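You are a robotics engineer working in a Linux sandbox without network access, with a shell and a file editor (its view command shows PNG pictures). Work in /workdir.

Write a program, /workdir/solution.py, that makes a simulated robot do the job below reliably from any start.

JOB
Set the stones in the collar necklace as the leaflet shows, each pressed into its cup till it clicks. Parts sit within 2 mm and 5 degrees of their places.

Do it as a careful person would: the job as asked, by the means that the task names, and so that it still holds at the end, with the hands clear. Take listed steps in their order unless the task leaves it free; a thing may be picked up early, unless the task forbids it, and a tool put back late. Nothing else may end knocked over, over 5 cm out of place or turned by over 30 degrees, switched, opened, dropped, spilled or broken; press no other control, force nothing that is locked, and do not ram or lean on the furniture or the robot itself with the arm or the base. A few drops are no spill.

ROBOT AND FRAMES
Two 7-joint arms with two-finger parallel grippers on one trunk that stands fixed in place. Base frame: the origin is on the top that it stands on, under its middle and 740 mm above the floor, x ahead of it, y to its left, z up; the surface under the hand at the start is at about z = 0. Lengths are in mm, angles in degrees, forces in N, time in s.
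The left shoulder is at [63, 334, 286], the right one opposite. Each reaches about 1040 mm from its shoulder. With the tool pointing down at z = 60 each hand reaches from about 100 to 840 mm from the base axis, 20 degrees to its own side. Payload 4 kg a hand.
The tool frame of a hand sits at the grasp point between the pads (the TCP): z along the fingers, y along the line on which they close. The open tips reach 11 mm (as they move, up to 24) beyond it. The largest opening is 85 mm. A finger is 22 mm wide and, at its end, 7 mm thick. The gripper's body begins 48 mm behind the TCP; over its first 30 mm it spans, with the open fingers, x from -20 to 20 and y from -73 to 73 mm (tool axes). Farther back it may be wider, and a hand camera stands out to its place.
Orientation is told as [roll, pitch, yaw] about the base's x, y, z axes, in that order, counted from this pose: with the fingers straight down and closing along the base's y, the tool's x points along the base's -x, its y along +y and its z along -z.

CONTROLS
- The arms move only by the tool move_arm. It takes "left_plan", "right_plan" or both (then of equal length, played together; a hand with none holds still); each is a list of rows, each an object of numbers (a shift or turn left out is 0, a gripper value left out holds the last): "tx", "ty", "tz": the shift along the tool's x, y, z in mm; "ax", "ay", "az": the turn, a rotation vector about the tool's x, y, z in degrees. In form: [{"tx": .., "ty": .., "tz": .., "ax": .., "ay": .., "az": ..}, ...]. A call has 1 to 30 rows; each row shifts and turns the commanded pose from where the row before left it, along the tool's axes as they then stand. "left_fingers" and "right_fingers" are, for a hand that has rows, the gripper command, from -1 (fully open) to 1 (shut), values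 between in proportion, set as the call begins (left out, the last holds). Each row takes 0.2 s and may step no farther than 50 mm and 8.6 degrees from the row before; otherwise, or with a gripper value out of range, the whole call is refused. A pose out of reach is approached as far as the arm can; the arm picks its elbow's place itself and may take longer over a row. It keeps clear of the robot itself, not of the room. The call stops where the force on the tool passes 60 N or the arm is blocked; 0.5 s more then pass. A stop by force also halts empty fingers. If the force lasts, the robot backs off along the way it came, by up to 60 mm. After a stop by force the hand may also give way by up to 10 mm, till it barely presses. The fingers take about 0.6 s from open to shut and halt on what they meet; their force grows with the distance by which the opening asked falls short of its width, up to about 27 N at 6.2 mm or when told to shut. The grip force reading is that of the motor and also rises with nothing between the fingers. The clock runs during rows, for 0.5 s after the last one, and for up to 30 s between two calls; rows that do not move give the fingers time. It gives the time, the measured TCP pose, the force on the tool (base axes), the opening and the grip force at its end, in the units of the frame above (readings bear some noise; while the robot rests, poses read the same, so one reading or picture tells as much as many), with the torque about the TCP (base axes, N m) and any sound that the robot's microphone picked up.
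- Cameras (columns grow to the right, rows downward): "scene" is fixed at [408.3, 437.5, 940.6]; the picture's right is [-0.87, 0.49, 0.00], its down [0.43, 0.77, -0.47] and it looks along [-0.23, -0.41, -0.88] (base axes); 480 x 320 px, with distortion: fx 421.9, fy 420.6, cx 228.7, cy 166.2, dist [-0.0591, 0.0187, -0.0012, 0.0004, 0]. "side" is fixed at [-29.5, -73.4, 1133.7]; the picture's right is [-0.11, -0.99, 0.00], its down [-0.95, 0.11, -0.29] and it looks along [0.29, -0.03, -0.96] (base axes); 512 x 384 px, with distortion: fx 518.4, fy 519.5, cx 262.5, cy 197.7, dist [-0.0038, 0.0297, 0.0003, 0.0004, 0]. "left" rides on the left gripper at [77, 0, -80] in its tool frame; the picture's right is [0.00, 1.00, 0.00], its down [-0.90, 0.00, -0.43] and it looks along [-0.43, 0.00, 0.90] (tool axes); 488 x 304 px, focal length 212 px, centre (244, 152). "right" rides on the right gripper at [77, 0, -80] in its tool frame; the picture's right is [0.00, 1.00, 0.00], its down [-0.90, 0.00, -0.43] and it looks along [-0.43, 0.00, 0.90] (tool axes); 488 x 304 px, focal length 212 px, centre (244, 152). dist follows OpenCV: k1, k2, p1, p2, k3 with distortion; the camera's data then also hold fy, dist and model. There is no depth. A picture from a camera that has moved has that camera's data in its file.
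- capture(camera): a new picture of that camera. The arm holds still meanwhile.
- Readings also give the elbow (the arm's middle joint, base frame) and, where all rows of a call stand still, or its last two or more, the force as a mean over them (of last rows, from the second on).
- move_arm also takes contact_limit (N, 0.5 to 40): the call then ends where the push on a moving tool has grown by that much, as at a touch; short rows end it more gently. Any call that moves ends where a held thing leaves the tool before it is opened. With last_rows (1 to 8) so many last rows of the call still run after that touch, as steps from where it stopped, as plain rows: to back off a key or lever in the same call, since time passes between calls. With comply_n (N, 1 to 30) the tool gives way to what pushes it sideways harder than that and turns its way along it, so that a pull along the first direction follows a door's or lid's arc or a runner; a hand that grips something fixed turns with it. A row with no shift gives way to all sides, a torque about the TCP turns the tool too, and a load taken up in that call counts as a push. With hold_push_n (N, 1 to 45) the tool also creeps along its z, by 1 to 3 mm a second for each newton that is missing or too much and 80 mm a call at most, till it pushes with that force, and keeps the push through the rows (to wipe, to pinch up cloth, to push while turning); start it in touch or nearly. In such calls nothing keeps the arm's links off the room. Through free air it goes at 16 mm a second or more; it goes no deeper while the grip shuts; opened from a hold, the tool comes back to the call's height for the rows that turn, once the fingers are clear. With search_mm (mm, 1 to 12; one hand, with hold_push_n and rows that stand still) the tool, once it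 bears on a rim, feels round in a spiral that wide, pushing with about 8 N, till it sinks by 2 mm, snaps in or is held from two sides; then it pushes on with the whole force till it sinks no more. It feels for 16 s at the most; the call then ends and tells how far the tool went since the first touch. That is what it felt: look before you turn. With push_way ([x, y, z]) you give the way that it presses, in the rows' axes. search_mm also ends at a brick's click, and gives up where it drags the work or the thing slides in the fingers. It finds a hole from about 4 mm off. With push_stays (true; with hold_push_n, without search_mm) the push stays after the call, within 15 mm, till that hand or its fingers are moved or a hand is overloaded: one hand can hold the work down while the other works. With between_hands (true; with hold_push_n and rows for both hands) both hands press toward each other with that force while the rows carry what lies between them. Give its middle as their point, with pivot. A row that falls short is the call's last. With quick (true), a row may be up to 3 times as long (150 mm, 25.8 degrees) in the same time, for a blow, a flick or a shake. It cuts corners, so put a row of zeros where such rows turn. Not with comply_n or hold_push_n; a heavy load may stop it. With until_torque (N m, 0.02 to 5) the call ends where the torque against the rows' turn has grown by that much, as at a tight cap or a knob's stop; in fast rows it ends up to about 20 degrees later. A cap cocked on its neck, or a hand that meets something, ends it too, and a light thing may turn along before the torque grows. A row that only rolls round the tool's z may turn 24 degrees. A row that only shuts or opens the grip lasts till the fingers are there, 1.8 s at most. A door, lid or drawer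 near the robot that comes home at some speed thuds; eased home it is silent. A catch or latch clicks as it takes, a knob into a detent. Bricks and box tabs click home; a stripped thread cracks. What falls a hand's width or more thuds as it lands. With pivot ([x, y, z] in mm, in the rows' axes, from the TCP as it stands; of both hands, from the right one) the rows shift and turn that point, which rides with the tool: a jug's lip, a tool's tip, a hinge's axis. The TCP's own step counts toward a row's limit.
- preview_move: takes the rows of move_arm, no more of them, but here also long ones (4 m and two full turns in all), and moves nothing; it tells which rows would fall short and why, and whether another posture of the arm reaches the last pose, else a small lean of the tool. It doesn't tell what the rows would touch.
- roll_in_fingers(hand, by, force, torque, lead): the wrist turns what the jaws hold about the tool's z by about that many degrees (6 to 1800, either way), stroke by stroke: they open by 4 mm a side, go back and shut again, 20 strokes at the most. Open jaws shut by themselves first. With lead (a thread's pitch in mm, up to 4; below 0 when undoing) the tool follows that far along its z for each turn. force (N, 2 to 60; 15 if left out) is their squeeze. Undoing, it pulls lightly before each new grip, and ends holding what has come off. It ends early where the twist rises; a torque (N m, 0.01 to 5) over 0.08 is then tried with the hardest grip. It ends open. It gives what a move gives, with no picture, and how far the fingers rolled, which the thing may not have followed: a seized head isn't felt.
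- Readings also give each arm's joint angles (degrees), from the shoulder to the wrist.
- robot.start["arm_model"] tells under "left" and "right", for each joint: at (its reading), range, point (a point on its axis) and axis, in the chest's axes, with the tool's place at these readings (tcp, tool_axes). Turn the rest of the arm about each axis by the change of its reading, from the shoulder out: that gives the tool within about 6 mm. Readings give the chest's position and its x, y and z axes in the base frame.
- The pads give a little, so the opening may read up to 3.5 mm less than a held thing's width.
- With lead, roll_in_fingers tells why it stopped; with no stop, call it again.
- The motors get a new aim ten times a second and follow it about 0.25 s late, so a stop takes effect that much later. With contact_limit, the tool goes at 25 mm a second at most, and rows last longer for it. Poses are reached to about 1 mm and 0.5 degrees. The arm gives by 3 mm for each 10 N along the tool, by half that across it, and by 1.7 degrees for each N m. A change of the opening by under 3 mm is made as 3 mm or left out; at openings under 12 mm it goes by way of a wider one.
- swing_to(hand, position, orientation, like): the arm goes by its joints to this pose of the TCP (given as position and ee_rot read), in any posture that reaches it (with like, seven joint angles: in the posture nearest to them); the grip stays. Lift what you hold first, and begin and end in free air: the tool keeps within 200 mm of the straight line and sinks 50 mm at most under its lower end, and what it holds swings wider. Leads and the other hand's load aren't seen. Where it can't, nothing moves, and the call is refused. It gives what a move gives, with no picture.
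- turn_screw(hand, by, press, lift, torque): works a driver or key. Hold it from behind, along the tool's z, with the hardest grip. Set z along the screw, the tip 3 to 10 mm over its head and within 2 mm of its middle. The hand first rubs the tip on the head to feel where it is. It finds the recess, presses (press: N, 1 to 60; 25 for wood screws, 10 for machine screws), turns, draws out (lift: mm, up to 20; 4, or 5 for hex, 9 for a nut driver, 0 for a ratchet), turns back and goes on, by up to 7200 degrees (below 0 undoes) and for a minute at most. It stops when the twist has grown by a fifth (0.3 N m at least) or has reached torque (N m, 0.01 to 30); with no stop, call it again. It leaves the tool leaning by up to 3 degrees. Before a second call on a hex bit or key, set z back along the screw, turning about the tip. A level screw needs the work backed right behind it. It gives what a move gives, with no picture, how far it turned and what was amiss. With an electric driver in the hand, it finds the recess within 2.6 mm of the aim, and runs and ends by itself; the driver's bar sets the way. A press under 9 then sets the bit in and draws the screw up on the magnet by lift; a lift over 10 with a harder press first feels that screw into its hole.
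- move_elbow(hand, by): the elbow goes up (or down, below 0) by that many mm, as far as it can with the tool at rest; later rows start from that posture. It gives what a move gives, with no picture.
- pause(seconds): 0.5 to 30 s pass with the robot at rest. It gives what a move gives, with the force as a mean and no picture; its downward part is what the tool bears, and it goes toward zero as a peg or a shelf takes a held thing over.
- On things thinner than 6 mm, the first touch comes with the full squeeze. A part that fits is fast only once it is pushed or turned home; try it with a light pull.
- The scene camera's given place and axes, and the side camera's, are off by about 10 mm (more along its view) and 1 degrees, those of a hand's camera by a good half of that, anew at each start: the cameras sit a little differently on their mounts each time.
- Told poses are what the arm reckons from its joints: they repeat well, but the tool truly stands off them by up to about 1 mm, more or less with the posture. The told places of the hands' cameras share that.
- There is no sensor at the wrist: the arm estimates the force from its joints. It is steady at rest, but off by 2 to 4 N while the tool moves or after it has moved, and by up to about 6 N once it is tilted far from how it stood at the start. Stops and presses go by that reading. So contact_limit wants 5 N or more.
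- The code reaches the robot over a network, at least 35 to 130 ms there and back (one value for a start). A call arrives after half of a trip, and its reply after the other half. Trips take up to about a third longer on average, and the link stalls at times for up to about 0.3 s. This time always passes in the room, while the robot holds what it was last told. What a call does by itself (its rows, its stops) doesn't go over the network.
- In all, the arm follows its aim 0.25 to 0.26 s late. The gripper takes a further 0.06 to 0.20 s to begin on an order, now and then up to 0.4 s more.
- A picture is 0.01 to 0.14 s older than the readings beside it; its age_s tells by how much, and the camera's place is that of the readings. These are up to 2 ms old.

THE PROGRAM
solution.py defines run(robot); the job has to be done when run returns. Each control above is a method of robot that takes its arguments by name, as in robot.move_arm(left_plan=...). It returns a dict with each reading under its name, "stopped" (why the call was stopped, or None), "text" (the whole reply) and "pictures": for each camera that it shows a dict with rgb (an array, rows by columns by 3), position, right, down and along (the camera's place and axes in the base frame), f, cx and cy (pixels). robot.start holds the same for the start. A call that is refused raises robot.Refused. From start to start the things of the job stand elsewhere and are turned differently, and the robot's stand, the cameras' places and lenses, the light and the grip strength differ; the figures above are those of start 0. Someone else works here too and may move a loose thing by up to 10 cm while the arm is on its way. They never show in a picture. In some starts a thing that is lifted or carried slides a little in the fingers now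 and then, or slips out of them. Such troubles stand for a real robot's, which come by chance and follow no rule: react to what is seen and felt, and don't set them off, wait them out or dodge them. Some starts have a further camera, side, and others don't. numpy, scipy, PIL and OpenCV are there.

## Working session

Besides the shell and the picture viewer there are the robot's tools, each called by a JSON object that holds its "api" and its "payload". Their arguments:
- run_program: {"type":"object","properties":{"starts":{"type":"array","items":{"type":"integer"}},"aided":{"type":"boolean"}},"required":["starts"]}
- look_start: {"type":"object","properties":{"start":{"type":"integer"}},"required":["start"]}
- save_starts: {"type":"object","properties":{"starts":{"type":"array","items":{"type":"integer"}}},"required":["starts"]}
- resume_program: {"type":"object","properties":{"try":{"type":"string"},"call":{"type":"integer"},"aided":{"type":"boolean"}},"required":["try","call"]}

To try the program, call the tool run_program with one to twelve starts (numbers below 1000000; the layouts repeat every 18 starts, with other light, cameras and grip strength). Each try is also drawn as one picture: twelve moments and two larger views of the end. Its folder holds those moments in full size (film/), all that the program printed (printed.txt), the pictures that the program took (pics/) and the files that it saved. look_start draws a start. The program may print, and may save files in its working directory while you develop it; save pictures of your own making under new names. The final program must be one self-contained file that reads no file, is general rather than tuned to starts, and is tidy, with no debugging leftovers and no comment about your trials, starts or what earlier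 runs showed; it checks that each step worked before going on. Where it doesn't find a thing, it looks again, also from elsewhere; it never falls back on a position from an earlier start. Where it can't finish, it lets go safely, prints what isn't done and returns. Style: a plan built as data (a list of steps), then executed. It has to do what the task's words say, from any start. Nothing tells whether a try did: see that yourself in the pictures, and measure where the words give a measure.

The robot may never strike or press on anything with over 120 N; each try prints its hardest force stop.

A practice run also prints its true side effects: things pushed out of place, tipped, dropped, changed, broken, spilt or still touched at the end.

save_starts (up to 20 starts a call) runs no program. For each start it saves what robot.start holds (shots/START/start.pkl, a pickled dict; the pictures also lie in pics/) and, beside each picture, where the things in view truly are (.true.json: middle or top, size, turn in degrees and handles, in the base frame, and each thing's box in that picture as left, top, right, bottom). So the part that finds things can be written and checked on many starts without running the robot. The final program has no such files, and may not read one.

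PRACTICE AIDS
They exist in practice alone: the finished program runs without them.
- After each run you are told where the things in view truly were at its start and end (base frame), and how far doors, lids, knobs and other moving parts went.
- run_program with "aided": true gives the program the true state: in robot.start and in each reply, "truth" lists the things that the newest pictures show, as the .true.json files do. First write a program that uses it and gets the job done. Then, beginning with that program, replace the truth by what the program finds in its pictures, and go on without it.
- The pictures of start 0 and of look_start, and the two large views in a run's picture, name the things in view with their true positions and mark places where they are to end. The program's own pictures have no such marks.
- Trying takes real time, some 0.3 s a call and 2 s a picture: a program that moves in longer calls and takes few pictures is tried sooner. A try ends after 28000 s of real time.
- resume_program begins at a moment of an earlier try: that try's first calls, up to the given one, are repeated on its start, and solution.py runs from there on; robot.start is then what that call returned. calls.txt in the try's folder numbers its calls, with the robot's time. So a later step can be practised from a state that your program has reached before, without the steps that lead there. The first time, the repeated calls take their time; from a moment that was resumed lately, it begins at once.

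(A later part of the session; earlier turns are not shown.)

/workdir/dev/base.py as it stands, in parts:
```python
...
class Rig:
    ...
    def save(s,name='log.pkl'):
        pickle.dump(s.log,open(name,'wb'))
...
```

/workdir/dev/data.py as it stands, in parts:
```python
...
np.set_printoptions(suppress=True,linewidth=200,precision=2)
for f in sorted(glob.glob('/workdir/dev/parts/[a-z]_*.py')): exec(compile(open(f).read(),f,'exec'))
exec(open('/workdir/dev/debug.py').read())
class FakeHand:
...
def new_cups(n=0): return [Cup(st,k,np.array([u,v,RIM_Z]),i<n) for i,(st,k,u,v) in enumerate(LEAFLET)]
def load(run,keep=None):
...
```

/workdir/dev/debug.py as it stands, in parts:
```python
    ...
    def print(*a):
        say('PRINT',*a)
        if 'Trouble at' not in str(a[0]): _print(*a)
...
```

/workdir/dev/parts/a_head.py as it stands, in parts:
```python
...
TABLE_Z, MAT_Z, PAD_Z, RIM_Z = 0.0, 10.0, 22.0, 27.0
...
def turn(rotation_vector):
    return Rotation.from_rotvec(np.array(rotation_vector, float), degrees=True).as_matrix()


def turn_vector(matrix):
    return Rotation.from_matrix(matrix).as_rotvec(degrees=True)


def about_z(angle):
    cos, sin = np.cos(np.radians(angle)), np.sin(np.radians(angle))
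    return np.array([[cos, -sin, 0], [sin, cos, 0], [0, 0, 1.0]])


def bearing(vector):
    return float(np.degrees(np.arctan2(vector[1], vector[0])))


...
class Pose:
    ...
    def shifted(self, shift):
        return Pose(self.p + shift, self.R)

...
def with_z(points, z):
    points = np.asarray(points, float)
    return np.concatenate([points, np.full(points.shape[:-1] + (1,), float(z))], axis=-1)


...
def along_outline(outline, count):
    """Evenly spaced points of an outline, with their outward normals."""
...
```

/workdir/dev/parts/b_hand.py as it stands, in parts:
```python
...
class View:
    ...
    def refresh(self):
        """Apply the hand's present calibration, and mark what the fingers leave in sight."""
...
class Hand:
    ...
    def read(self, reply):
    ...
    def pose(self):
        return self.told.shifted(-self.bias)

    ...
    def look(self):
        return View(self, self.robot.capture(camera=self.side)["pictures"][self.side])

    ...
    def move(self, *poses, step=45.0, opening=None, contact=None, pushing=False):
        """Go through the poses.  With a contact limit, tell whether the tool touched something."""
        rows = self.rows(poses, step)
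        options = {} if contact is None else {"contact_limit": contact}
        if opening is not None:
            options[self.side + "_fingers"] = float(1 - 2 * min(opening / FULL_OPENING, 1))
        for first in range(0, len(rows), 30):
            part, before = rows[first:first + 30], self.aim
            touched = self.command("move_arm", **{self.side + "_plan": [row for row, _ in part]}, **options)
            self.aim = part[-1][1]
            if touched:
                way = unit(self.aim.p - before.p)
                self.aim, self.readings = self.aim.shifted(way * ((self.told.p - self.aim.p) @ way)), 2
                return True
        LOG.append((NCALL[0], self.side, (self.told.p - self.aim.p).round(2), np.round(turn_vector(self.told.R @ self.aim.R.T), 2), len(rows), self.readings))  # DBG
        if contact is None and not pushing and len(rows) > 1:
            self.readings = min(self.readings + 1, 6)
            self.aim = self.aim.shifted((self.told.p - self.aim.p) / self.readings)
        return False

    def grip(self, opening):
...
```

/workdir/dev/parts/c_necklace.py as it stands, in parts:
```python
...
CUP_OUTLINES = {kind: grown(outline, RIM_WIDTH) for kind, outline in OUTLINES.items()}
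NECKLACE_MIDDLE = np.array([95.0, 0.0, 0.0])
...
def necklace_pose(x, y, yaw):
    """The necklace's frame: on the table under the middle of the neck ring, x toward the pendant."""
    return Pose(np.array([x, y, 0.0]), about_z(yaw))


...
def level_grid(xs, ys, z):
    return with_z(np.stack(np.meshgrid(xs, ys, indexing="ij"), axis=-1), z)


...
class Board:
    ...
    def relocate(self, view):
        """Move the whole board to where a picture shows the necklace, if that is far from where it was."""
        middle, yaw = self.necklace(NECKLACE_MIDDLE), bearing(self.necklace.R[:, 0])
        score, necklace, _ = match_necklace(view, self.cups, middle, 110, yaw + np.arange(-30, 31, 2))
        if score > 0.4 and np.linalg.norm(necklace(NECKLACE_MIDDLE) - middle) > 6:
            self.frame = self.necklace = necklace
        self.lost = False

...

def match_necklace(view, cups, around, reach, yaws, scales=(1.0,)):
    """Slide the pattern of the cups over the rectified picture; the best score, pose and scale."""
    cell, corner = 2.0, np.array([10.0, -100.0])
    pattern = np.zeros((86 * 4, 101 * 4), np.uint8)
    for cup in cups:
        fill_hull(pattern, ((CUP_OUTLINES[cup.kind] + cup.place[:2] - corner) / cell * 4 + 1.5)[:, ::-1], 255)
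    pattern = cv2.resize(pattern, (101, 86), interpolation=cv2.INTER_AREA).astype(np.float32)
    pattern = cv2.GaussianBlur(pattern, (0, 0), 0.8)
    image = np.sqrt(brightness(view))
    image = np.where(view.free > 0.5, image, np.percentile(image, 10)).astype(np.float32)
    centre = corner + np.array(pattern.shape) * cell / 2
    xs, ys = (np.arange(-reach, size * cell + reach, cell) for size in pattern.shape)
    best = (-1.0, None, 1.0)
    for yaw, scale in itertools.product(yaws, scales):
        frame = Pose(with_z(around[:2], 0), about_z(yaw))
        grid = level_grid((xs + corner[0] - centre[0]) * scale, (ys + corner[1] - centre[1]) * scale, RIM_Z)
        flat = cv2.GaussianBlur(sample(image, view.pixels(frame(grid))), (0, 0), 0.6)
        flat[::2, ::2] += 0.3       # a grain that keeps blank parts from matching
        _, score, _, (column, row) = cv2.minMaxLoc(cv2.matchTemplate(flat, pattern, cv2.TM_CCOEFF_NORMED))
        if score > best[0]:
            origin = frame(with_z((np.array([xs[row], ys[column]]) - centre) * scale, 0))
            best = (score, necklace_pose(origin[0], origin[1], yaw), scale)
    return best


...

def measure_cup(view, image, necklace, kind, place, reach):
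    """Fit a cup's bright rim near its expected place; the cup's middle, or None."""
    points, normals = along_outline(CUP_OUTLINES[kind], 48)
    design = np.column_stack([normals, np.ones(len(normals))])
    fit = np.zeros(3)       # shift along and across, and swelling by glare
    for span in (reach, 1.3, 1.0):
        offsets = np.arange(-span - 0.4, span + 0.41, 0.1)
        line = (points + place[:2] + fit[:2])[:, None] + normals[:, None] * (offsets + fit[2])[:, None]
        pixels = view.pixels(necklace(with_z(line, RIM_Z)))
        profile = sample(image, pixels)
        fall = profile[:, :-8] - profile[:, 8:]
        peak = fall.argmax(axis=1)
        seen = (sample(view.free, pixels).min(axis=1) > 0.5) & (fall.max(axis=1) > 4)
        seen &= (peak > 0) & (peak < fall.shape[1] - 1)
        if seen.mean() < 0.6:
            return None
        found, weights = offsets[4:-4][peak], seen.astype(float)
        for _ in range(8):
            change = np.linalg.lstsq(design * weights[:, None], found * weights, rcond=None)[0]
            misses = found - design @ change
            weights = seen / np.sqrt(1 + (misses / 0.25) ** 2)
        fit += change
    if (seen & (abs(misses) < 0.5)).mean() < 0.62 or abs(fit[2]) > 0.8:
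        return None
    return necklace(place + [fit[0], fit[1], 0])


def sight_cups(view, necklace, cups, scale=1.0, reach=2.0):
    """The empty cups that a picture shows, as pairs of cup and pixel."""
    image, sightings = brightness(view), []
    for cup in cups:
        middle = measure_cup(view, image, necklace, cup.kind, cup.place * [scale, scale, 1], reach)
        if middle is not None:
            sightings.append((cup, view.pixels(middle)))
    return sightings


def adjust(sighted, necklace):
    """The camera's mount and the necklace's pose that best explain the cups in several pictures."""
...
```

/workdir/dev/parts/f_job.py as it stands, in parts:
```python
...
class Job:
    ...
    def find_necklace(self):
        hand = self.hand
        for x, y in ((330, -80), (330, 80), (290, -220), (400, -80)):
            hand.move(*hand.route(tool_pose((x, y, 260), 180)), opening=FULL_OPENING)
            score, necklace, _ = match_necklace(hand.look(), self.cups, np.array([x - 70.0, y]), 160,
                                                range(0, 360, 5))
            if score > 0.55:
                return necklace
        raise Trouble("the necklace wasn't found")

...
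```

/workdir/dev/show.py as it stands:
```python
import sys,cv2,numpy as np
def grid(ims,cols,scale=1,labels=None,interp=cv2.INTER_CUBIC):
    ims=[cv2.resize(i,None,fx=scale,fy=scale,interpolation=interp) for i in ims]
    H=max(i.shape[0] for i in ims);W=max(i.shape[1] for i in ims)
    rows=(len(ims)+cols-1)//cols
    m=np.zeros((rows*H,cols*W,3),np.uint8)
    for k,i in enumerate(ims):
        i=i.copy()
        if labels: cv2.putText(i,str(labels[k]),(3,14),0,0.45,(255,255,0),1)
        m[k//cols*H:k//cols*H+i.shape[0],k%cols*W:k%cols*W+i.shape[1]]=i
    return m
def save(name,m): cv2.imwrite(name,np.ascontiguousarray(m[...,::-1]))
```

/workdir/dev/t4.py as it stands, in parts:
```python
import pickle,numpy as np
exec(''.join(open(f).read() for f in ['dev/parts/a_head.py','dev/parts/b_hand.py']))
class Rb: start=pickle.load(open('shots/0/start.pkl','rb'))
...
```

```bash
cd /workdir; sed -n 1,3p runs/024_start56/calls.txt | cut -c1-300; awk '$1+0>=305 && $1+0<=322' runs/024_start56/calls.txt | cut -c1-260; python - <<'E'
import pickle,numpy as np
d=pickle.load(open('/workdir/runs/024_start56/log.pkl','rb'))
for e in d['err']:
    if 222<=e[0]<=264 or 305<=e[0]<=322: print(e)
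for v in d['log']:
    if 222<=v['tag']<=264 or 305<=v['tag']<=322: print(v['tag'],v['told'][0],v['joints'])
E
ls runs/024_start56/film runs/024_start56/pics | head -30
```

```text
1 6.8 s move_arm
2 7.6 s move_arm
3 13.2 s move_arm
305 419.0 s preview_move
306 422.6 s move_arm
307 428.8 s move_arm
308 433.4 s move_arm
309 433.5 s preview_move
310 440.2 s move_arm
311 440.4 s capture
312 440.7 s preview_move
313 441.9 s move_arm
314 442.7 s move_arm
315 443.5 s move_arm
316 445.3 s move_arm
317 446.4 s move_arm
318 446.5 s preview_move
319 451.1 s move_arm
320 451.2 s capture
321 452.6 s move_arm
322 453.6 s move_arm
(224, 'left', array([-0.8 ,  1.27,  0.68]), array([-1.07,  0.48, -2.56]), 5, 6)
(227, 'left', array([-0.37,  0.41,  0.38]), array([-0.77,  0.5 , -2.6 ]), 2, 6)
(228, 'left', array([-0.37, -0.29,  0.68]), array([-0.77,  0.5 , -2.6 ]), 6, 6)
(229, 'left', array([-0.37, -0.19,  0.38]), array([-0.77,  0.5 , -2.6 ]), 1, 6)
(231, 'left', array([ 3.88, -9.95, -3.32]), array([-0.76,  0.64, -2.31]), 16, 6)
(233, 'left', array([ 2.7 , -8.95, -2.69]), array([-0.82,  0.71, -2.84]), 3, 6)
(234, 'left', array([ 2.1 , -7.75, -1.49]), array([-0.89,  0.65, -2.84]), 1, 6)
(235, 'left', array([ 2.41, -7.61, -2.08]), array([-0.89,  0.65, -2.84]), 1, 6)
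(236, 'left', array([ 2.21, -7.61,  4.01]), array([-0.75,  0.64, -2.85]), 6, 6)
(237, 'left', array([ 2.21, -7.61,  0.  ]), array([-0.75,  0.64, -2.85]), 1, 6)
(238, 'left', array([ 2.31, -7.51,  0.1 ]), array([-0.75,  0.64, -2.85]), 1, 6)
(239, 'left', array([ 2.51, -7.51, -2.5 ]), array([-0.83,  0.57, -2.85]), 4, 6)
(240, 'left', array([ 1.81, -5.27, -2.3 ]), array([-0.98,  0.72, -2.53]), 2, 6)
(241, 'left', array([ 1.71, -5.07,  4.  ]), array([-0.91,  0.79, -2.43]), 6, 6)
(242, 'left', array([ 2.1 , -7.15,  6.72]), array([-1.19,  0.66, -2.53]), 1, 6)
(243, 'left', array([ 2.71, -9.99, 12.23]), array([-1.62,  0.52, -2.54]), 1, 6)
(244, 'left', array([ 1.81, -5.17, -1.5 ]), array([-0.98,  0.72, -2.53]), 1, 6)
(246, 'left', array([-7.6 ,  1.57,  3.53]), array([-0.86,  0.8 , -2.73]), 9, 6)
(249, 'left', array([-8.9 , -0.11,  3.03]), array([-1.07,  0.62, -2.53]), 4, 6)
(252, 'left', array([-7.38,  0.21,  2.63]), array([-1.07,  0.61, -2.98]), 2, 6)
(253, 'left', array([-6.48,  0.22,  1.15]), array([-0.98,  0.63, -2.58]), 1, 6)
(254, 'left', array([-6.36, -0.17,  2.08]), array([-0.98,  0.63, -2.48]), 1, 6)
(255, 'left', array([-6.76, -0.87,  2.18]), array([-0.98,  0.63, -2.48]), 6, 6)
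(256, 'left', array([-6.86, -0.97,  2.38]), array([-0.98,  0.63, -2.48]), 1, 6)
(258, 'left', array([11.67, -6.25, -4.87]), array([-0.97,  0.6 , -2.52]), 15, 6)
(260, 'left', array([ 7.96, -5.17, -4.28]), array([-0.9 ,  0.66, -2.55]), 3, 6)
(261, 'left', array([ 7.56, -3.77, -3.08]), array([-1.03,  0.53, -2.48]), 1, 6)
(262, 'left', array([ 7.72, -3.15, -3.25]), array([-0.97,  0.6 , -2.52]), 1, 6)
(263, 'left', array([ 7.82, -4.05,  3.82]), array([-1.1 ,  0.47, -2.55]), 6, 6)
(264, 'left', array([ 7.82, -4.15,  0.2 ]), array([-1.03,  0.53, -2.48]), 1, 6)
(306, 'right', array([-1.2 ,  0.21,  0.83]), array([-0.03, -0.28,  0.19]), 15, 6)
(307, 'right', array([ 0.39, -0.66, -0.67]), array([ 0.03, -0.5 , -0.1 ]), 28, 6)
(308, 'left', array([19.  , -3.4 , -6.47]), array([-0.69,  0.62, -2.7 ]), 19, 6)
(310, 'left', array([-19.4 ,   1.2 ,   7.53]), array([-0.89,  0.65, -2.52]), 28, 6)
(313, 'left', array([-15.03,   0.77,   5.63]), array([-0.89,  0.65, -2.63]), 3, 6)
(314, 'left', array([-13.63,  -0.36,   5.23]), array([-0.96,  0.72, -2.65]), 1, 6)
(315, 'left', array([-13.43,  -0.99,   5.35]), array([-0.89,  0.65, -2.73]), 1, 6)
(316, 'left', array([-13.13,  -0.29,   4.55]), array([-0.89,  0.65, -2.63]), 6, 6)
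(317, 'left', array([-13.03,  -0.39,   4.95]), array([-0.89,  0.65, -2.63]), 1, 6)
(319, 'left', array([-0.35, -3.52, -0.07]), array([-0.63,  0.81, -2.56]), 20, 6)
(321, 'left', array([-0.49, -2.3 , -0.14]), array([-0.74,  0.89, -2.8 ]), 3, 6)
(322, 'left', array([-0.59, -1.91,  0.02]), array([-0.73,  0.79, -2.8 ]), 1, 6)
222 [ 107.4 -248.7   64.8] [101.8, 60.3, 54.7, 80.6, -68.5, 77.4, -51.3]
225 [ 106.3 -247.9   63.9] [104.4, 52.4, 43.2, 85.9, -53.0, 57.0, -88.3]
232 [ 340.1 -169.8   85.2] [71.5, 56.2, 28.4, 63.0, -26.0, 76.5, 3.4]
247 [ 199.  -365.    69.6] [90.0, 57.6, 24.4, 63.0, -25.7, 48.4, 5.6]
250 [ 224.1 -428.6   77. ] [84.5, 63.0, 20.4, 49.6, -25.0, 49.8, 13.0]
259 [382.4 -50.3  84.4] [30.2, 43.2, -10.7, 92.6, -18.0, 49.3, 111.4]
311 [ 216.4 -379.1   80.8] [89.8, 64.9, 33.2, 44.7, -28.2, 66.6, -19.3]
320 [321.8 -99.2  88.5] [49.9, 43.0, -4.3, 87.2, -8.4, 55.1, 124.0]
runs/024_start56/film:
00_0s.png
01_41s.png
02_64s.png
03_103s.png
04_139s.png
05_200s.png
06_250s.png
07_351s.png
08_433s.png
09_601s.png
10_705s.png
11_816s.png

runs/024_start56/pics:
000_left.json
000_left.png
000_right.json
000_right.png
000_scene.json
000_scene.png
000_side.json
000_side.png
006_left.json
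006_left.png
009_left.json
009_left.png
013_left.json
013_left.png
016_left.json
```

```bash
cd /workdir; python - <<'E'
import pickle,numpy as np,glob
np.set_printoptions(suppress=True,precision=2)
d=pickle.load(open('/workdir/runs/024_start56/log.pkl','rb'))
for e in d['err']:
    if e[1]=='left' and e[0]<130: print(e)
for f in sorted(glob.glob('/workdir/runs/02[0134]_start*/log.pkl')):
    d=pickle.load(open(f,'rb')); s=''
    for side in ('left','right'):
        E=np.array([e[3] for e in d['err'] if e[1]==side]); 
        if len(E)<25: continue
        M=np.array([np.median(E[i:i+20],axis=0) for i in range(0,len(E)-19,10)])
        s+=f' {side} worst {M[np.linalg.norm(M,axis=1).argmax()]} sd {np.std(np.diff(E,axis=0),axis=0)}'
    n=open(f.replace('log.pkl','calls.txt')).read().count('swing')
    if n or max(abs(float(x)) for x in __import__('re').findall(r'-?\d+\.\d*',' '.join(p.split('sd')[0] for p in s.split('worst')[1:])))>0.5: print(f[14:25],'swings',n,s)
E
grep -n swing runs/024_start56/calls.txt
```

```text
(3, 'left', array([-0.2,  0.6,  0.2]), array([-0.1,  0. , -0. ]), 25, 2)
(6, 'left', array([0.04, 0.27, 0.3 ]), array([ 0.09,  0.2 , -0.19]), 6, 3)
(9, 'left', array([-0.34, -0.5 ,  0.5 ]), array([-0.01,  0.14, -0.16]), 11, 4)
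(12, 'left', array([-0.3 ,  0.65, -0.2 ]), array([ 0.13,  0.06, -0.01]), 10, 5)
(15, 'left', array([ 0.67, -0.1 , -0.1 ]), array([ 0.1 , -0.  , -0.25]), 10, 6)
(17, 'left', array([ 0.14, -0.59, -0.03]), array([-0.  ,  0.  ,  0.01]), 18, 6)
(19, 'left', array([-0.46,  1.11, -0.37]), array([-0.08, -0.06, -0.09]), 1, 2)
(21, 'left', array([-0.3 ,  0.4 ,  0.13]), array([-0.15, -0.13,  0.03]), 7, 2)
(22, 'left', array([ 0.58, -0.92,  0.43]), array([-0.14, -0.01,  0.1 ]), 28, 3)
(69, 'left', array([ 0.7 , -0.5 ,  0.03]), array([ 0.1,  0.2, -0.3]), 19, 4)
(71, 'left', array([-0.49, -0.27,  1.7 ]), array([ 0.13,  0.04, -0.24]), 19, 5)
(74, 'left', array([-0.07,  0.08,  1.97]), array([-0.06,  0.21, -0.21]), 17, 6)
(77, 'left', array([ 1.25, -1.37,  0.63]), array([-0.1 , -0.03, -0.09]), 12, 6)
(80, 'left', array([-0.3 ,  0.3 , -0.07]), array([-0.28,  0.06,  0.03]), 7, 6)
(81, 'left', array([ 0.78,  0.28, -1.57]), array([ 0.17, -0.27,  0.2 ]), 28, 6)
020_start25 swings 0  left worst [ 0.18 -0.04 -0.25] sd [0.22 0.13 0.15] right worst [ 0.33 -0.15 -0.67] sd [0.15 0.15 0.15]
020_start33 swings 0  left worst [-0.28 -0.06  0.52] sd [0.23 0.18 0.16] right worst [0.   0.12 0.41] sd [0.14 0.16 0.14]
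021_start35 swings 0  left worst [-0.15  0.11  0.28] sd [0.25 0.17 0.14] right worst [0.   0.1  0.58] sd [0.15 0.14 0.15]
021_start36 swings 0  left worst [ 0.1  -0.1  -0.53] sd [0.22 0.14 0.13] right worst [ 0.18 -0.03  0.42] sd [0.15 0.16 0.13]
021_start37 swings 0  left worst [ 0.34 -0.18 -0.66] sd [0.3  0.17 0.16] right worst [0.1  0.14 0.46] sd [0.15 0.14 0.14]
021_start40 swings 0  left worst [-0.29 -0.06  0.83] sd [0.24 0.14 0.15] right worst [-0.12 -0.07  0.3 ] sd [0.15 0.16 0.15]
021_start48 swings 0  left worst [ 0.07 -0.1   0.62] sd [0.22 0.14 0.16] right worst [ 0.21 -0.21 -0.19] sd [0.14 0.14 0.13]
023_start36 swings 0  left worst [ 0.06 -0.28 -0.8 ] sd [0.19 0.16 0.14] right worst [0.21 0.19 0.62] sd [0.15 0.16 0.13]
023_start41 swings 0  left worst [0.05 0.26 0.73] sd [0.21 0.15 0.14] right worst [-0.3  -0.24 -0.08] sd [0.2  0.17 0.15]
023_start51 swings 0  left worst [-0.12  0.26  0.1 ] sd [0.22 0.18 0.13] right worst [-0.21 -0.12  0.66] sd [0.15 0.14 0.14]
023_start53 swings 0  left worst [-0.04  0.17 -0.58] sd [0.22 0.15 0.14] right worst [ 0.21  0.18 -0.14] sd [0.19 0.2  0.13]
024_start56 swings 0  left worst [-0.81  0.57 -2.68] sd [0.22 0.15 0.24] right worst [ 0.2  -0.3   0.29] sd [0.16 0.16 0.12]
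```

```bash
cd /workdir; python - <<'E'
import pickle,numpy as np,glob
np.set_printoptions(suppress=True,precision=2)
d=pickle.load(open('/workdir/runs/024_start56/log.pkl','rb'))
for e in d['err']:
    if e[1]=='left' and 130<e[0]<228: print(e)
E
awk -F'[# ]' '$2>=195 && $2<=226' runs/024_start56/dbg.txt | cut -c1-210;  awk '$1+0>=208 && $1+0<=226' runs/024_start56/calls.txt
```

```text
(189, 'left', array([ 0.9 ,  1.4 , -1.67]), array([-0.2,  0.2, -0.1]), 19, 6)
(191, 'left', array([-0.02,  1.07,  1.86]), array([-0.15,  0.17,  0.14]), 24, 6)
(194, 'left', array([0.08, 1.23, 2.32]), array([-0.31,  0.06,  0.01]), 9, 6)
(197, 'left', array([0.25, 1.12, 0.92]), array([-0.22,  0.01, -0.06]), 2, 6)
(198, 'left', array([0.19, 0.04, 1.65]), array([-0.31,  0.06, -0.06]), 1, 6)
(199, 'left', array([0.24, 0.46, 0.67]), array([-0.31,  0.06, -0.06]), 1, 6)
(200, 'left', array([-0.46,  0.76,  0.97]), array([-0.31,  0.06, -0.06]), 6, 6)
(201, 'left', array([-0.46,  0.86,  0.87]), array([-0.31,  0.06, -0.06]), 1, 6)
(203, 'left', array([0.21, 0.8 , 0.42]), array([-0.29,  0.08, -0.18]), 9, 6)
(205, 'left', array([0.72, 0.13, 0.5 ]), array([-0.39,  0.1 , -0.18]), 3, 6)
(206, 'left', array([0.32, 0.03, 4.  ]), array([-0.36,  0.2 , -0.18]), 6, 6)
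(207, 'left', array([0.32, 0.03, 0.1 ]), array([-0.39,  0.1 , -0.18]), 1, 6)
(208, 'left', array([0.22, 0.03, 0.  ]), array([-0.39,  0.1 , -0.18]), 1, 6)
(209, 'left', array([0.32, 0.13, 0.4 ]), array([-0.39,  0.1 , -0.18]), 4, 6)
(210, 'left', array([0.24, 0.23, 0.1 ]), array([-0.39,  0.1 , -0.18]), 1, 6)
(211, 'left', array([0.24, 0.43, 4.  ]), array([-0.39,  0.1 , -0.18]), 6, 6)
(212, 'left', array([ 1.03, -1.03,  7.32]), array([-0.61,  0.06, -0.18]), 1, 6)
(213, 'left', array([ 1.6 , -3.63, 11.63]), array([-1.17, -0.1 , -0.17]), 1, 6)
(214, 'left', array([-0.06, -0.07,  0.5 ]), array([-0.39,  0.1 , -0.18]), 1, 6)
(216, 'left', array([-0.09,  0.74,  0.23]), array([-0.  ,  0.28,  0.05]), 7, 6)
(221, 'left', array([-0.1 ,  0.75,  0.83]), array([-0.24,  0.13, -0.1 ]), 31, 6)
(224, 'left', array([-0.8 ,  1.27,  0.68]), array([-1.07,  0.48, -2.56]), 5, 6)
(227, 'left', array([-0.37,  0.41,  0.38]), array([-0.77,  0.5 , -2.6 ]), 2, 6)
#195   fit round 2 (round [218.3 -300.1 15.2] 0.00 -104.14 0.04) T:roun [218.0, -300.0, 16.0] y168.0 t0
#195   plan set ((l 1.90 0 137) (l 2.50 0 167) (l 2.80 0 197) (l 2.90 0 106) (l 3.00 0 227) (l 3.10 10 137)) 13
#198    made up [-0.25 -1.12 -0.92] [0.05 1.08 -0.72]
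#199    made up [0.05 1.08 -0.72] [-0.05 -0.42 0.98]
#201   took [-0.65 0.82 -0.78] gap 17.20 17.39 held [0.00 0.00 26.6] pitch 0.00 0.00 (91.30 64.90 40.10 57.40 -38.80 69.00 63.40)
#204   hover cup [0.32 -0.58 0.00] true ([0.29 -0.10 19.3] 0) [0.40 0.00 19.8]
#205   above [0.31 -0.67 6.50]
#206   seat (0 0 0) [0.11 -0.30 -0.00] [-0.20 3.40 8.90]
#211   top [-0.47 -0.12 -0.00] [-0.40 3.20 8.50] 0.00
#212    press [-0.89 1.56 -7.42] [0.14 0.53 -0.10] [-0.40 2.40 14.7] False
#213    press [-1.86 4.45 -13.1] [-0.26 0.83 -1.50] [-0.60 -1.30 22.2] True
#214 CUP round
#217   fit round 1 (round [106.3 -249.8 5.20] 0.00 92.47 0.04) T:roun [106.0, -249.0, 6.0] y176.0 t0
#217   plan set ((l 5.10 -10 313) (l 6.10 -20 283) (l 6.20 -20 313) (l 7.20 -20 343) (l 7.60 -20 13)) 5
#218    preview (row 12, 13, 14, 15, 16, 17, 18, 19, 20, 21, 22 (row 12: the arm would meet the robot's body; short by 6.0 mm and 17.0 degrees; another posture of the arm reaches the last pose))
#222   fit round 2 (round [106.6 -249.7 5.20] 0.00 -117.56 0.08) T:roun [106.0, -249.0, 6.0] y176.0 t0
#222   plan set ((l 4.40 -10 313) (l 4.80 -20 283) (l 5.50 -20 313) (l 6.50 -20 343) (l 8.20 -20 13)) 5
#225   fit round 3 (round [106.4 -249.9 5.20] 0.00 -118.96 0.07) T:roun [106.0, -249.0, 6.0] y176.0 t0
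#225   plan set ((l 3.80 -10 311) (l 4.90 -20 311) (l 5.50 -20 281) (l 6.20 -20 341)) 4
208 297.5 s move_arm
209 299.0 s move_arm
210 300.4 s move_arm
211 302.2 s move_arm
212 303.0 s move_arm
213 303.8 s move_arm
214 304.6 s move_arm
215 304.9 s preview_move
216 307.1 s move_arm
217 307.2 s capture
218 307.6 s preview_move
219 307.7 s preview_move
220 314.3 s move_arm
221 315.1 s move_arm
222 315.3 s capture
223 315.6 s preview_move
224 318.2 s move_arm
225 318.3 s capture
226 318.7 s preview_move
```

```bash
cd /workdir/dev; cat > t25.py <<'E'
from data import *
V=load('024_start67',lambda e:e['side']=='right' and e['tag']<93)
h=V[0].hand; print(h.mount); true=V[0].board.frame
cups=new_cups(); ims=[]
for k,v in enumerate(V):
    s=sight_cups(v,true,cups); print(v.tag,'with final mount',len(s))
hand=FakeHand(np.zeros(6),np.zeros(3))
for k,v in enumerate(V):
    if k%7==0: hand.mount=np.zeros(6); sighted=[]; necklace=necklace_pose(402.5,-117.7,-179.96); print('--')
    v.hand=hand; v.refresh()
    middle=necklace(NECKLACE_MIDDLE)
    yaws = bearing(necklace.R[:, 0]) + np.arange(-4, 5)
    scales = (1.0,) if sighted else np.arange(0.88, 1.13, 0.02)
    sc, seen, scale = match_necklace(v, cups, middle, 30, yaws, scales)
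    s = sight_cups(v, seen, cups, scale, 3.0)
    im=v.rgb.copy()
    for c,p in s: cv2.circle(im,tuple(np.round(p).astype(int).tolist()),2,(255,0,0),-1)
    ims.append(im)
    if len(s)>=2:
        sighted.append((v,s)); hand.mount,necklace,m=adjust(sighted,necklace)
    print(v.tag,round(sc,2),round(scale,2),len(s),hand.mount,necklace.p)
save('o.png',grid(ims[:6],3))
E
python t25.py
```

```text
[ 3.31 -0.47 15.07  0.74 -0.02 -0.24]
27 with final mount 12
30 with final mount 15
33 with final mount 13
36 with final mount 15
39 with final mount 14
42 with final mount 13
45 with final mount 14
49 with final mount 14
52 with final mount 13
55 with final mount 15
58 with final mount 13
61 with final mount 14
64 with final mount 13
67 with final mount 14
71 with final mount 14
74 with final mount 13
77 with final mount 15
80 with final mount 13
83 with final mount 14
86 with final mount 13
89 with final mount 14
--
27 0.57 1.06 0 [0. 0. 0. 0. 0. 0.] [ 402.5 -117.7    0. ]
30 0.78 1.08 0 [0. 0. 0. 0. 0. 0.] [ 402.5 -117.7    0. ]
33 0.52 1.08 1 [0. 0. 0. 0. 0. 0.] [ 402.5 -117.7    0. ]
36 0.72 1.08 0 [0. 0. 0. 0. 0. 0.] [ 402.5 -117.7    0. ]
39 0.66 1.06 0 [0. 0. 0. 0. 0. 0.] [ 402.5 -117.7    0. ]
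42 0.58 1.08 0 [0. 0. 0. 0. 0. 0.] [ 402.5 -117.7    0. ]
45 0.64 1.06 3 [-0.   -1.28  7.99  0.07  0.6   0.28] [ 401.08 -117.59    0.  ]
--
49 0.63 1.08 0 [0. 0. 0. 0. 0. 0.] [ 402.5 -117.7    0. ]
52 0.51 1.08 0 [0. 0. 0. 0. 0. 0.] [ 402.5 -117.7    0. ]
55 0.8 1.08 0 [0. 0. 0. 0. 0. 0.] [ 402.5 -117.7    0. ]
58 0.59 1.06 1 [0. 0. 0. 0. 0. 0.] [ 402.5 -117.7    0. ]
61 0.66 1.06 0 [0. 0. 0. 0. 0. 0.] [ 402.5 -117.7    0. ]
64 0.58 1.06 1 [0. 0. 0. 0. 0. 0.] [ 402.5 -117.7    0. ]
67 0.64 1.06 2 [-0.01 -1.56 10.15  0.07  0.22  0.1 ] [ 400.61 -117.83    0.  ]
--
71 0.63 1.08 0 [0. 0. 0. 0. 0. 0.] [ 402.5 -117.7    0. ]
74 0.52 1.08 0 [0. 0. 0. 0. 0. 0.] [ 402.5 -117.7    0. ]
77 0.8 1.08 0 [0. 0. 0. 0. 0. 0.] [ 402.5 -117.7    0. ]
80 0.59 1.06 2 [-0.01 -1.71 11.38  0.14 -0.23 -0.11] [ 407.41 -118.18    0.  ]
83 0.72 1.0 14 [ 2.38 -0.87 13.49  0.55  0.23  0.07] [ 403.71 -118.46    0.  ]
86 0.58 1.0 13 [ 3.06 -0.82 14.25  0.58  0.2  -0.44] [ 403.3  -118.47    0.  ]
89 0.63 1.0 14 [ 3.04 -0.37 14.44  0.73  0.11 -0.28] [ 403.35 -118.52    0.  ]
```

View /workdir/dev/o.png

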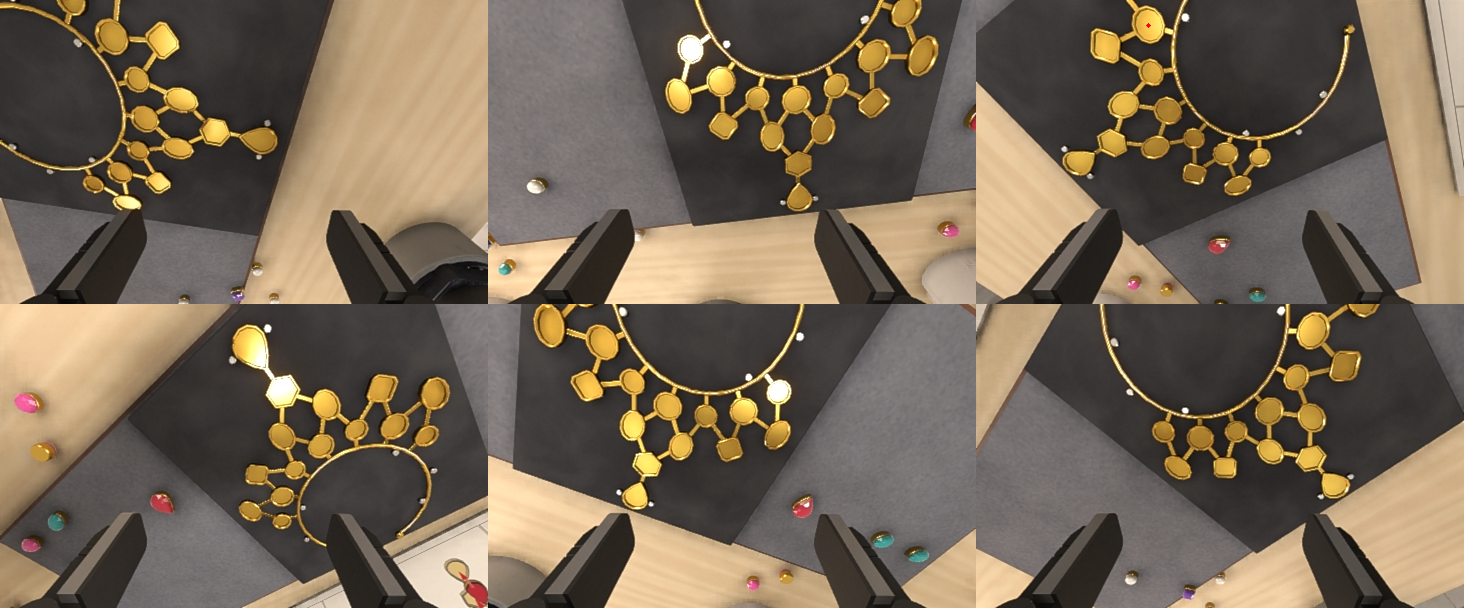

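```bash
cd /workdir/dev; cp -r parts parts_024; python - <<'E'
import re
def sub(f,a,b):
    p='/workdir/dev/parts/'+f; s=open(p).read(); assert s.count(a)==1,(f,a,s.count(a)); open(p,'w').write(s.replace(a,b))
# necklace matching without scales
sub('c_necklace.py','score, necklace, _ = match_necklace(view','score, necklace = match_necklace(view')
sub('c_necklace.py','''def match_necklace(view, cups, around, reach, yaws, scales=(1.0,)):
    """Slide the pattern of the cups over the rectified picture; the best score, pose and scale."""''','''def match_necklace(view, cups, around, reach, yaws):
    """Slide the pattern of the cups over the rectified picture; the best score and pose."""''')
sub('c_necklace.py','''    centre = corner + np.array(pattern.shape) * cell / 2
    xs, ys = (np.arange(-reach, size * cell + reach, cell) for size in pattern.shape)
    best = (-1.0, None, 1.0)
    for yaw, scale in itertools.product(yaws, scales):
        frame = Pose(with_z(around[:2], 0), about_z(yaw))
        grid = level_grid((xs + corner[0] - centre[0]) * scale, (ys + corner[1] - centre[1]) * scale, RIM_Z)
        flat''','''    xs, ys = (np.arange(-reach, size * cell + reach, cell) for size in pattern.shape)
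    grid = level_grid(xs + corner[0], ys + corner[1], RIM_Z) - NECKLACE_MIDDLE
    best = (-1.0, None)
    for yaw in yaws:
        frame = Pose(with_z(around[:2], 0), about_z(yaw))
        flat''')
sub('c_necklace.py','''            origin = frame(with_z((np.array([xs[row], ys[column]]) - centre) * scale, 0))
            best = (score, necklace_pose(origin[0], origin[1], yaw), scale)
    return best
''','''            origin = frame(np.array([xs[row], ys[column], 0]) - NECKLACE_MIDDLE)
            best = (score, necklace_pose(origin[0], origin[1], yaw))
    return best


def guess_mount(view, cups, around, yaws):
    """Shift the hand's camera along its view to where the pattern of the cups matches best."""
    def score(shift):
        view.hand.mount = np.array([0, 0, shift, 0, 0, 0], float)
        view.refresh()
        return match_necklace(view, cups, around, 30, yaws)[0]

    score(max(range(-24, 25, 4), key=score))
''')
sub('c_necklace.py','def sight_cups(view, necklace, cups, scale=1.0, reach=2.0):','def sight_cups(view, necklace, cups, reach=2.0):')
sub('c_necklace.py','measure_cup(view, image, necklace, cup.kind, cup.place * [scale, scale, 1], reach)','measure_cup(view, image, necklace, cup, reach)')
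sub('c_necklace.py','def measure_cup(view, image, necklace, kind, place, reach):','def measure_cup(view, image, necklace, cup, reach):')
sub('c_necklace.py','along_outline(CUP_OUTLINES[kind], 48)','along_outline(CUP_OUTLINES[cup.kind], 48)')
sub('c_necklace.py','line = (points + place[:2] + fit[:2])','line = (points + cup.place[:2] + fit[:2])')
sub('c_necklace.py','return necklace(place + [fit[0], fit[1], 0])','return necklace(cup.place + [fit[0], fit[1], 0])')
sub('f_job.py','''            score, necklace, _ = match_necklace(hand.look(), self.cups, np.array([x - 70.0, y]), 160,
                                                range(0, 360, 5))''','''            score, necklace = match_necklace(hand.look(), self.cups, np.array([x - 70.0, y]), 160, range(0, 360, 5))''')
sub('f_job.py','''            scales = (1.0,) if sighted else np.arange(0.88, 1.13, 0.02)
            _, seen, scale = match_necklace(view, self.cups, middle, 30, yaws, scales)
            sightings = sight_cups(view, seen, self.cups, scale, 3.0)
''','''            if not sighted:
                guess_mount(view, self.cups, middle, yaws)
            _, seen = match_necklace(view, self.cups, middle, 30, yaws)
            sightings = sight_cups(view, seen, self.cups, 3.0)
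''')
# tracking of the commanded pose
sub('b_hand.py','''            self.readings = min(self.readings + 1, 6)
            self.aim = self.aim.shifted((self.told.p - self.aim.p) / self.readings)
        return False
''','''            self.settle_aim()
        return False

    def settle_aim(self):
        """Draw the commanded pose toward a reading in free air; begin anew where they have parted."""
        shift, spin = self.told.p - self.aim.p, turn_vector(self.told.R @ self.aim.R.T)
        parted = np.linalg.norm(shift) > 5 or np.linalg.norm(spin) > 1.2
        self.readings = 1 if parted else min(self.readings + 1, 6)
        self.aim = Pose(self.aim.p + shift / self.readings, turn(spin / self.readings) @ self.aim.R)
''')
E
python - <<'E'
import pickle,numpy as np,glob
A=[];B=[]
for f in sorted(glob.glob('/workdir/runs/02[0134]_start*/log.pkl')):
    if 'start56' in f: continue
    d=pickle.load(open(f,'rb'))
    for e in d['err']:
        if e[4]>1 and e[4]!=6 and np.linalg.norm(e[2])>3.3 or np.linalg.norm(e[3])>1 and e[4]>1: A.append((f[14:25],)+e)
        if e[4]>1 and e[4]!=6: B.append((np.linalg.norm(e[2]),np.linalg.norm(e[3])))
B=np.array(B); print(len(B),np.percentile(B,[50,90,99,99.9,100],axis=0).T); 
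for a in A[:30]: print(a)
E
```

```text
6948 [[ 0.98122366  2.17903418  4.5472077   6.98775044 10.58232961]
 [ 0.31575307  0.52858301  0.77542048  1.00305448  1.12289804]]
('020_start22', 294, 'left', array([ 4.08,  2.18, -1.87]), array([-0.15,  0.13, -0.3 ]), 36, 6)
('020_start22', 321, 'left', array([ 2.8 ,  0.2 , -2.27]), array([-0.4,  0.2, -0.2]), 19, 6)
('020_start22', 347, 'left', array([ 3.68,  1.98, -2.17]), array([-0.13, -0.15, -0.2 ]), 28, 6)
('020_start22', 421, 'left', array([ 2.  , -1.  , -3.17]), array([-0.1,  0.3, -0.4]), 19, 6)
('020_start23', 107, 'left', array([ 3.18,  2.18, -0.67]), array([-0.17,  0.27, -0.2 ]), 28, 6)
('020_start24', 64, 'right', array([-3.34, -1.3 ,  0.1 ]), array([-0.1 ,  0.  , -0.46]), 20, 6)
('020_start24', 158, 'right', array([-2.34,  3.92,  0.93]), array([-0.23, -0.19, -0.4 ]), 28, 6)
('020_start24', 162, 'left', array([-1.68, -2.28,  3.23]), array([-0.08, -0.21, -0.14]), 23, 5)
('020_start24', 265, 'left', array([ 2.38,  1.98, -1.57]), array([-0.12, -0.29, -0.3 ]), 28, 6)
('020_start24', 292, 'right', array([-1.64,  3.32,  0.93]), array([-0.52, -0.31, -0.4 ]), 28, 6)
('020_start24', 319, 'left', array([ 4.38,  2.68, -1.17]), array([-0.21, -0.09, -0.6 ]), 28, 6)
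('020_start24', 391, 'right', array([-2.84,  3.82,  1.93]), array([-0.5 , -0.03, -0.3 ]), 28, 6)
('020_start24', 392, 'left', array([ 3.8 , -0.5 , -0.97]), array([ 0.3, -0. , -0.3]), 19, 6)
('020_start24', 415, 'left', array([ 4.18,  2.58, -1.07]), array([ 0.09, -0.21, -0.1 ]), 31, 6)
('020_start25', 23, 'right', array([ 1. , -2.3,  2.3]), array([ 0.3, -0. , -0.3]), 19, 3)
('020_start25', 28, 'right', array([ 1.49, -0.75,  3.2 ]), array([-0.02, -0.1 , -0.21]), 10, 5)
('020_start25', 166, 'right', array([-3.82,  3.7 , -2.37]), array([ 0.12, -0.29, -0.4 ]), 28, 6)
('020_start25', 169, 'left', array([-2.44,  0.54, -2.48]), array([ 0.15, -0.24,  0.06]), 25, 5)
('020_start25', 278, 'right', array([ 4.48, -0.46,  0.36]), array([ 0.29, -0.13, -0.46]), 22, 6)
('020_start25', 281, 'right', array([ 3.45, -1.03,  0.16]), array([-0.07, -0.07, -0.51]), 2, 6)
('020_start25', 323, 'right', array([-2.42,  2.8 , -0.87]), array([ 0.2 , -0.09, -0.5 ]), 28, 6)
('020_start25', 422, 'right', array([-2.62,  2.3 , -1.17]), array([ 0.26, -0.31, -0.4 ]), 28, 6)
('020_start28', 26, 'right', array([ 1.33, -3.11,  1.1 ]), array([-0.49, -0.09, -0.38]), 8, 4)
('020_start28', 29, 'right', array([ 1.68, -2.92,  1.  ]), array([-0.33, -0.15, -0.02]), 10, 5)
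('020_start28', 162, 'left', array([-1.85,  0.62,  3.6 ]), array([ 0.05, -0.09, -0.03]), 34, 5)
('020_start28', 326, 'left', array([ 2.48,  1.98, -1.27]), array([-0.13, -0.15, -0.3 ]), 28, 6)
('020_start28', 545, 'right', array([-0.24, -0.13,  3.93]), array([-0.4, -0.6,  0.2]), 19, 6)
('020_start29', 140, 'left', array([3.08, 2.18, 2.33]), array([-0. , -0. , -0.1]), 28, 6)
('020_start29', 325, 'left', array([ 1.58, -0.62,  4.33]), array([-0.02,  0.28, -0.  ]), 28, 6)
('020_start29', 398, 'right', array([-1.73,  2.81,  1.53]), array([-0.08, -0.06, -0.4 ]), 28, 6)
```

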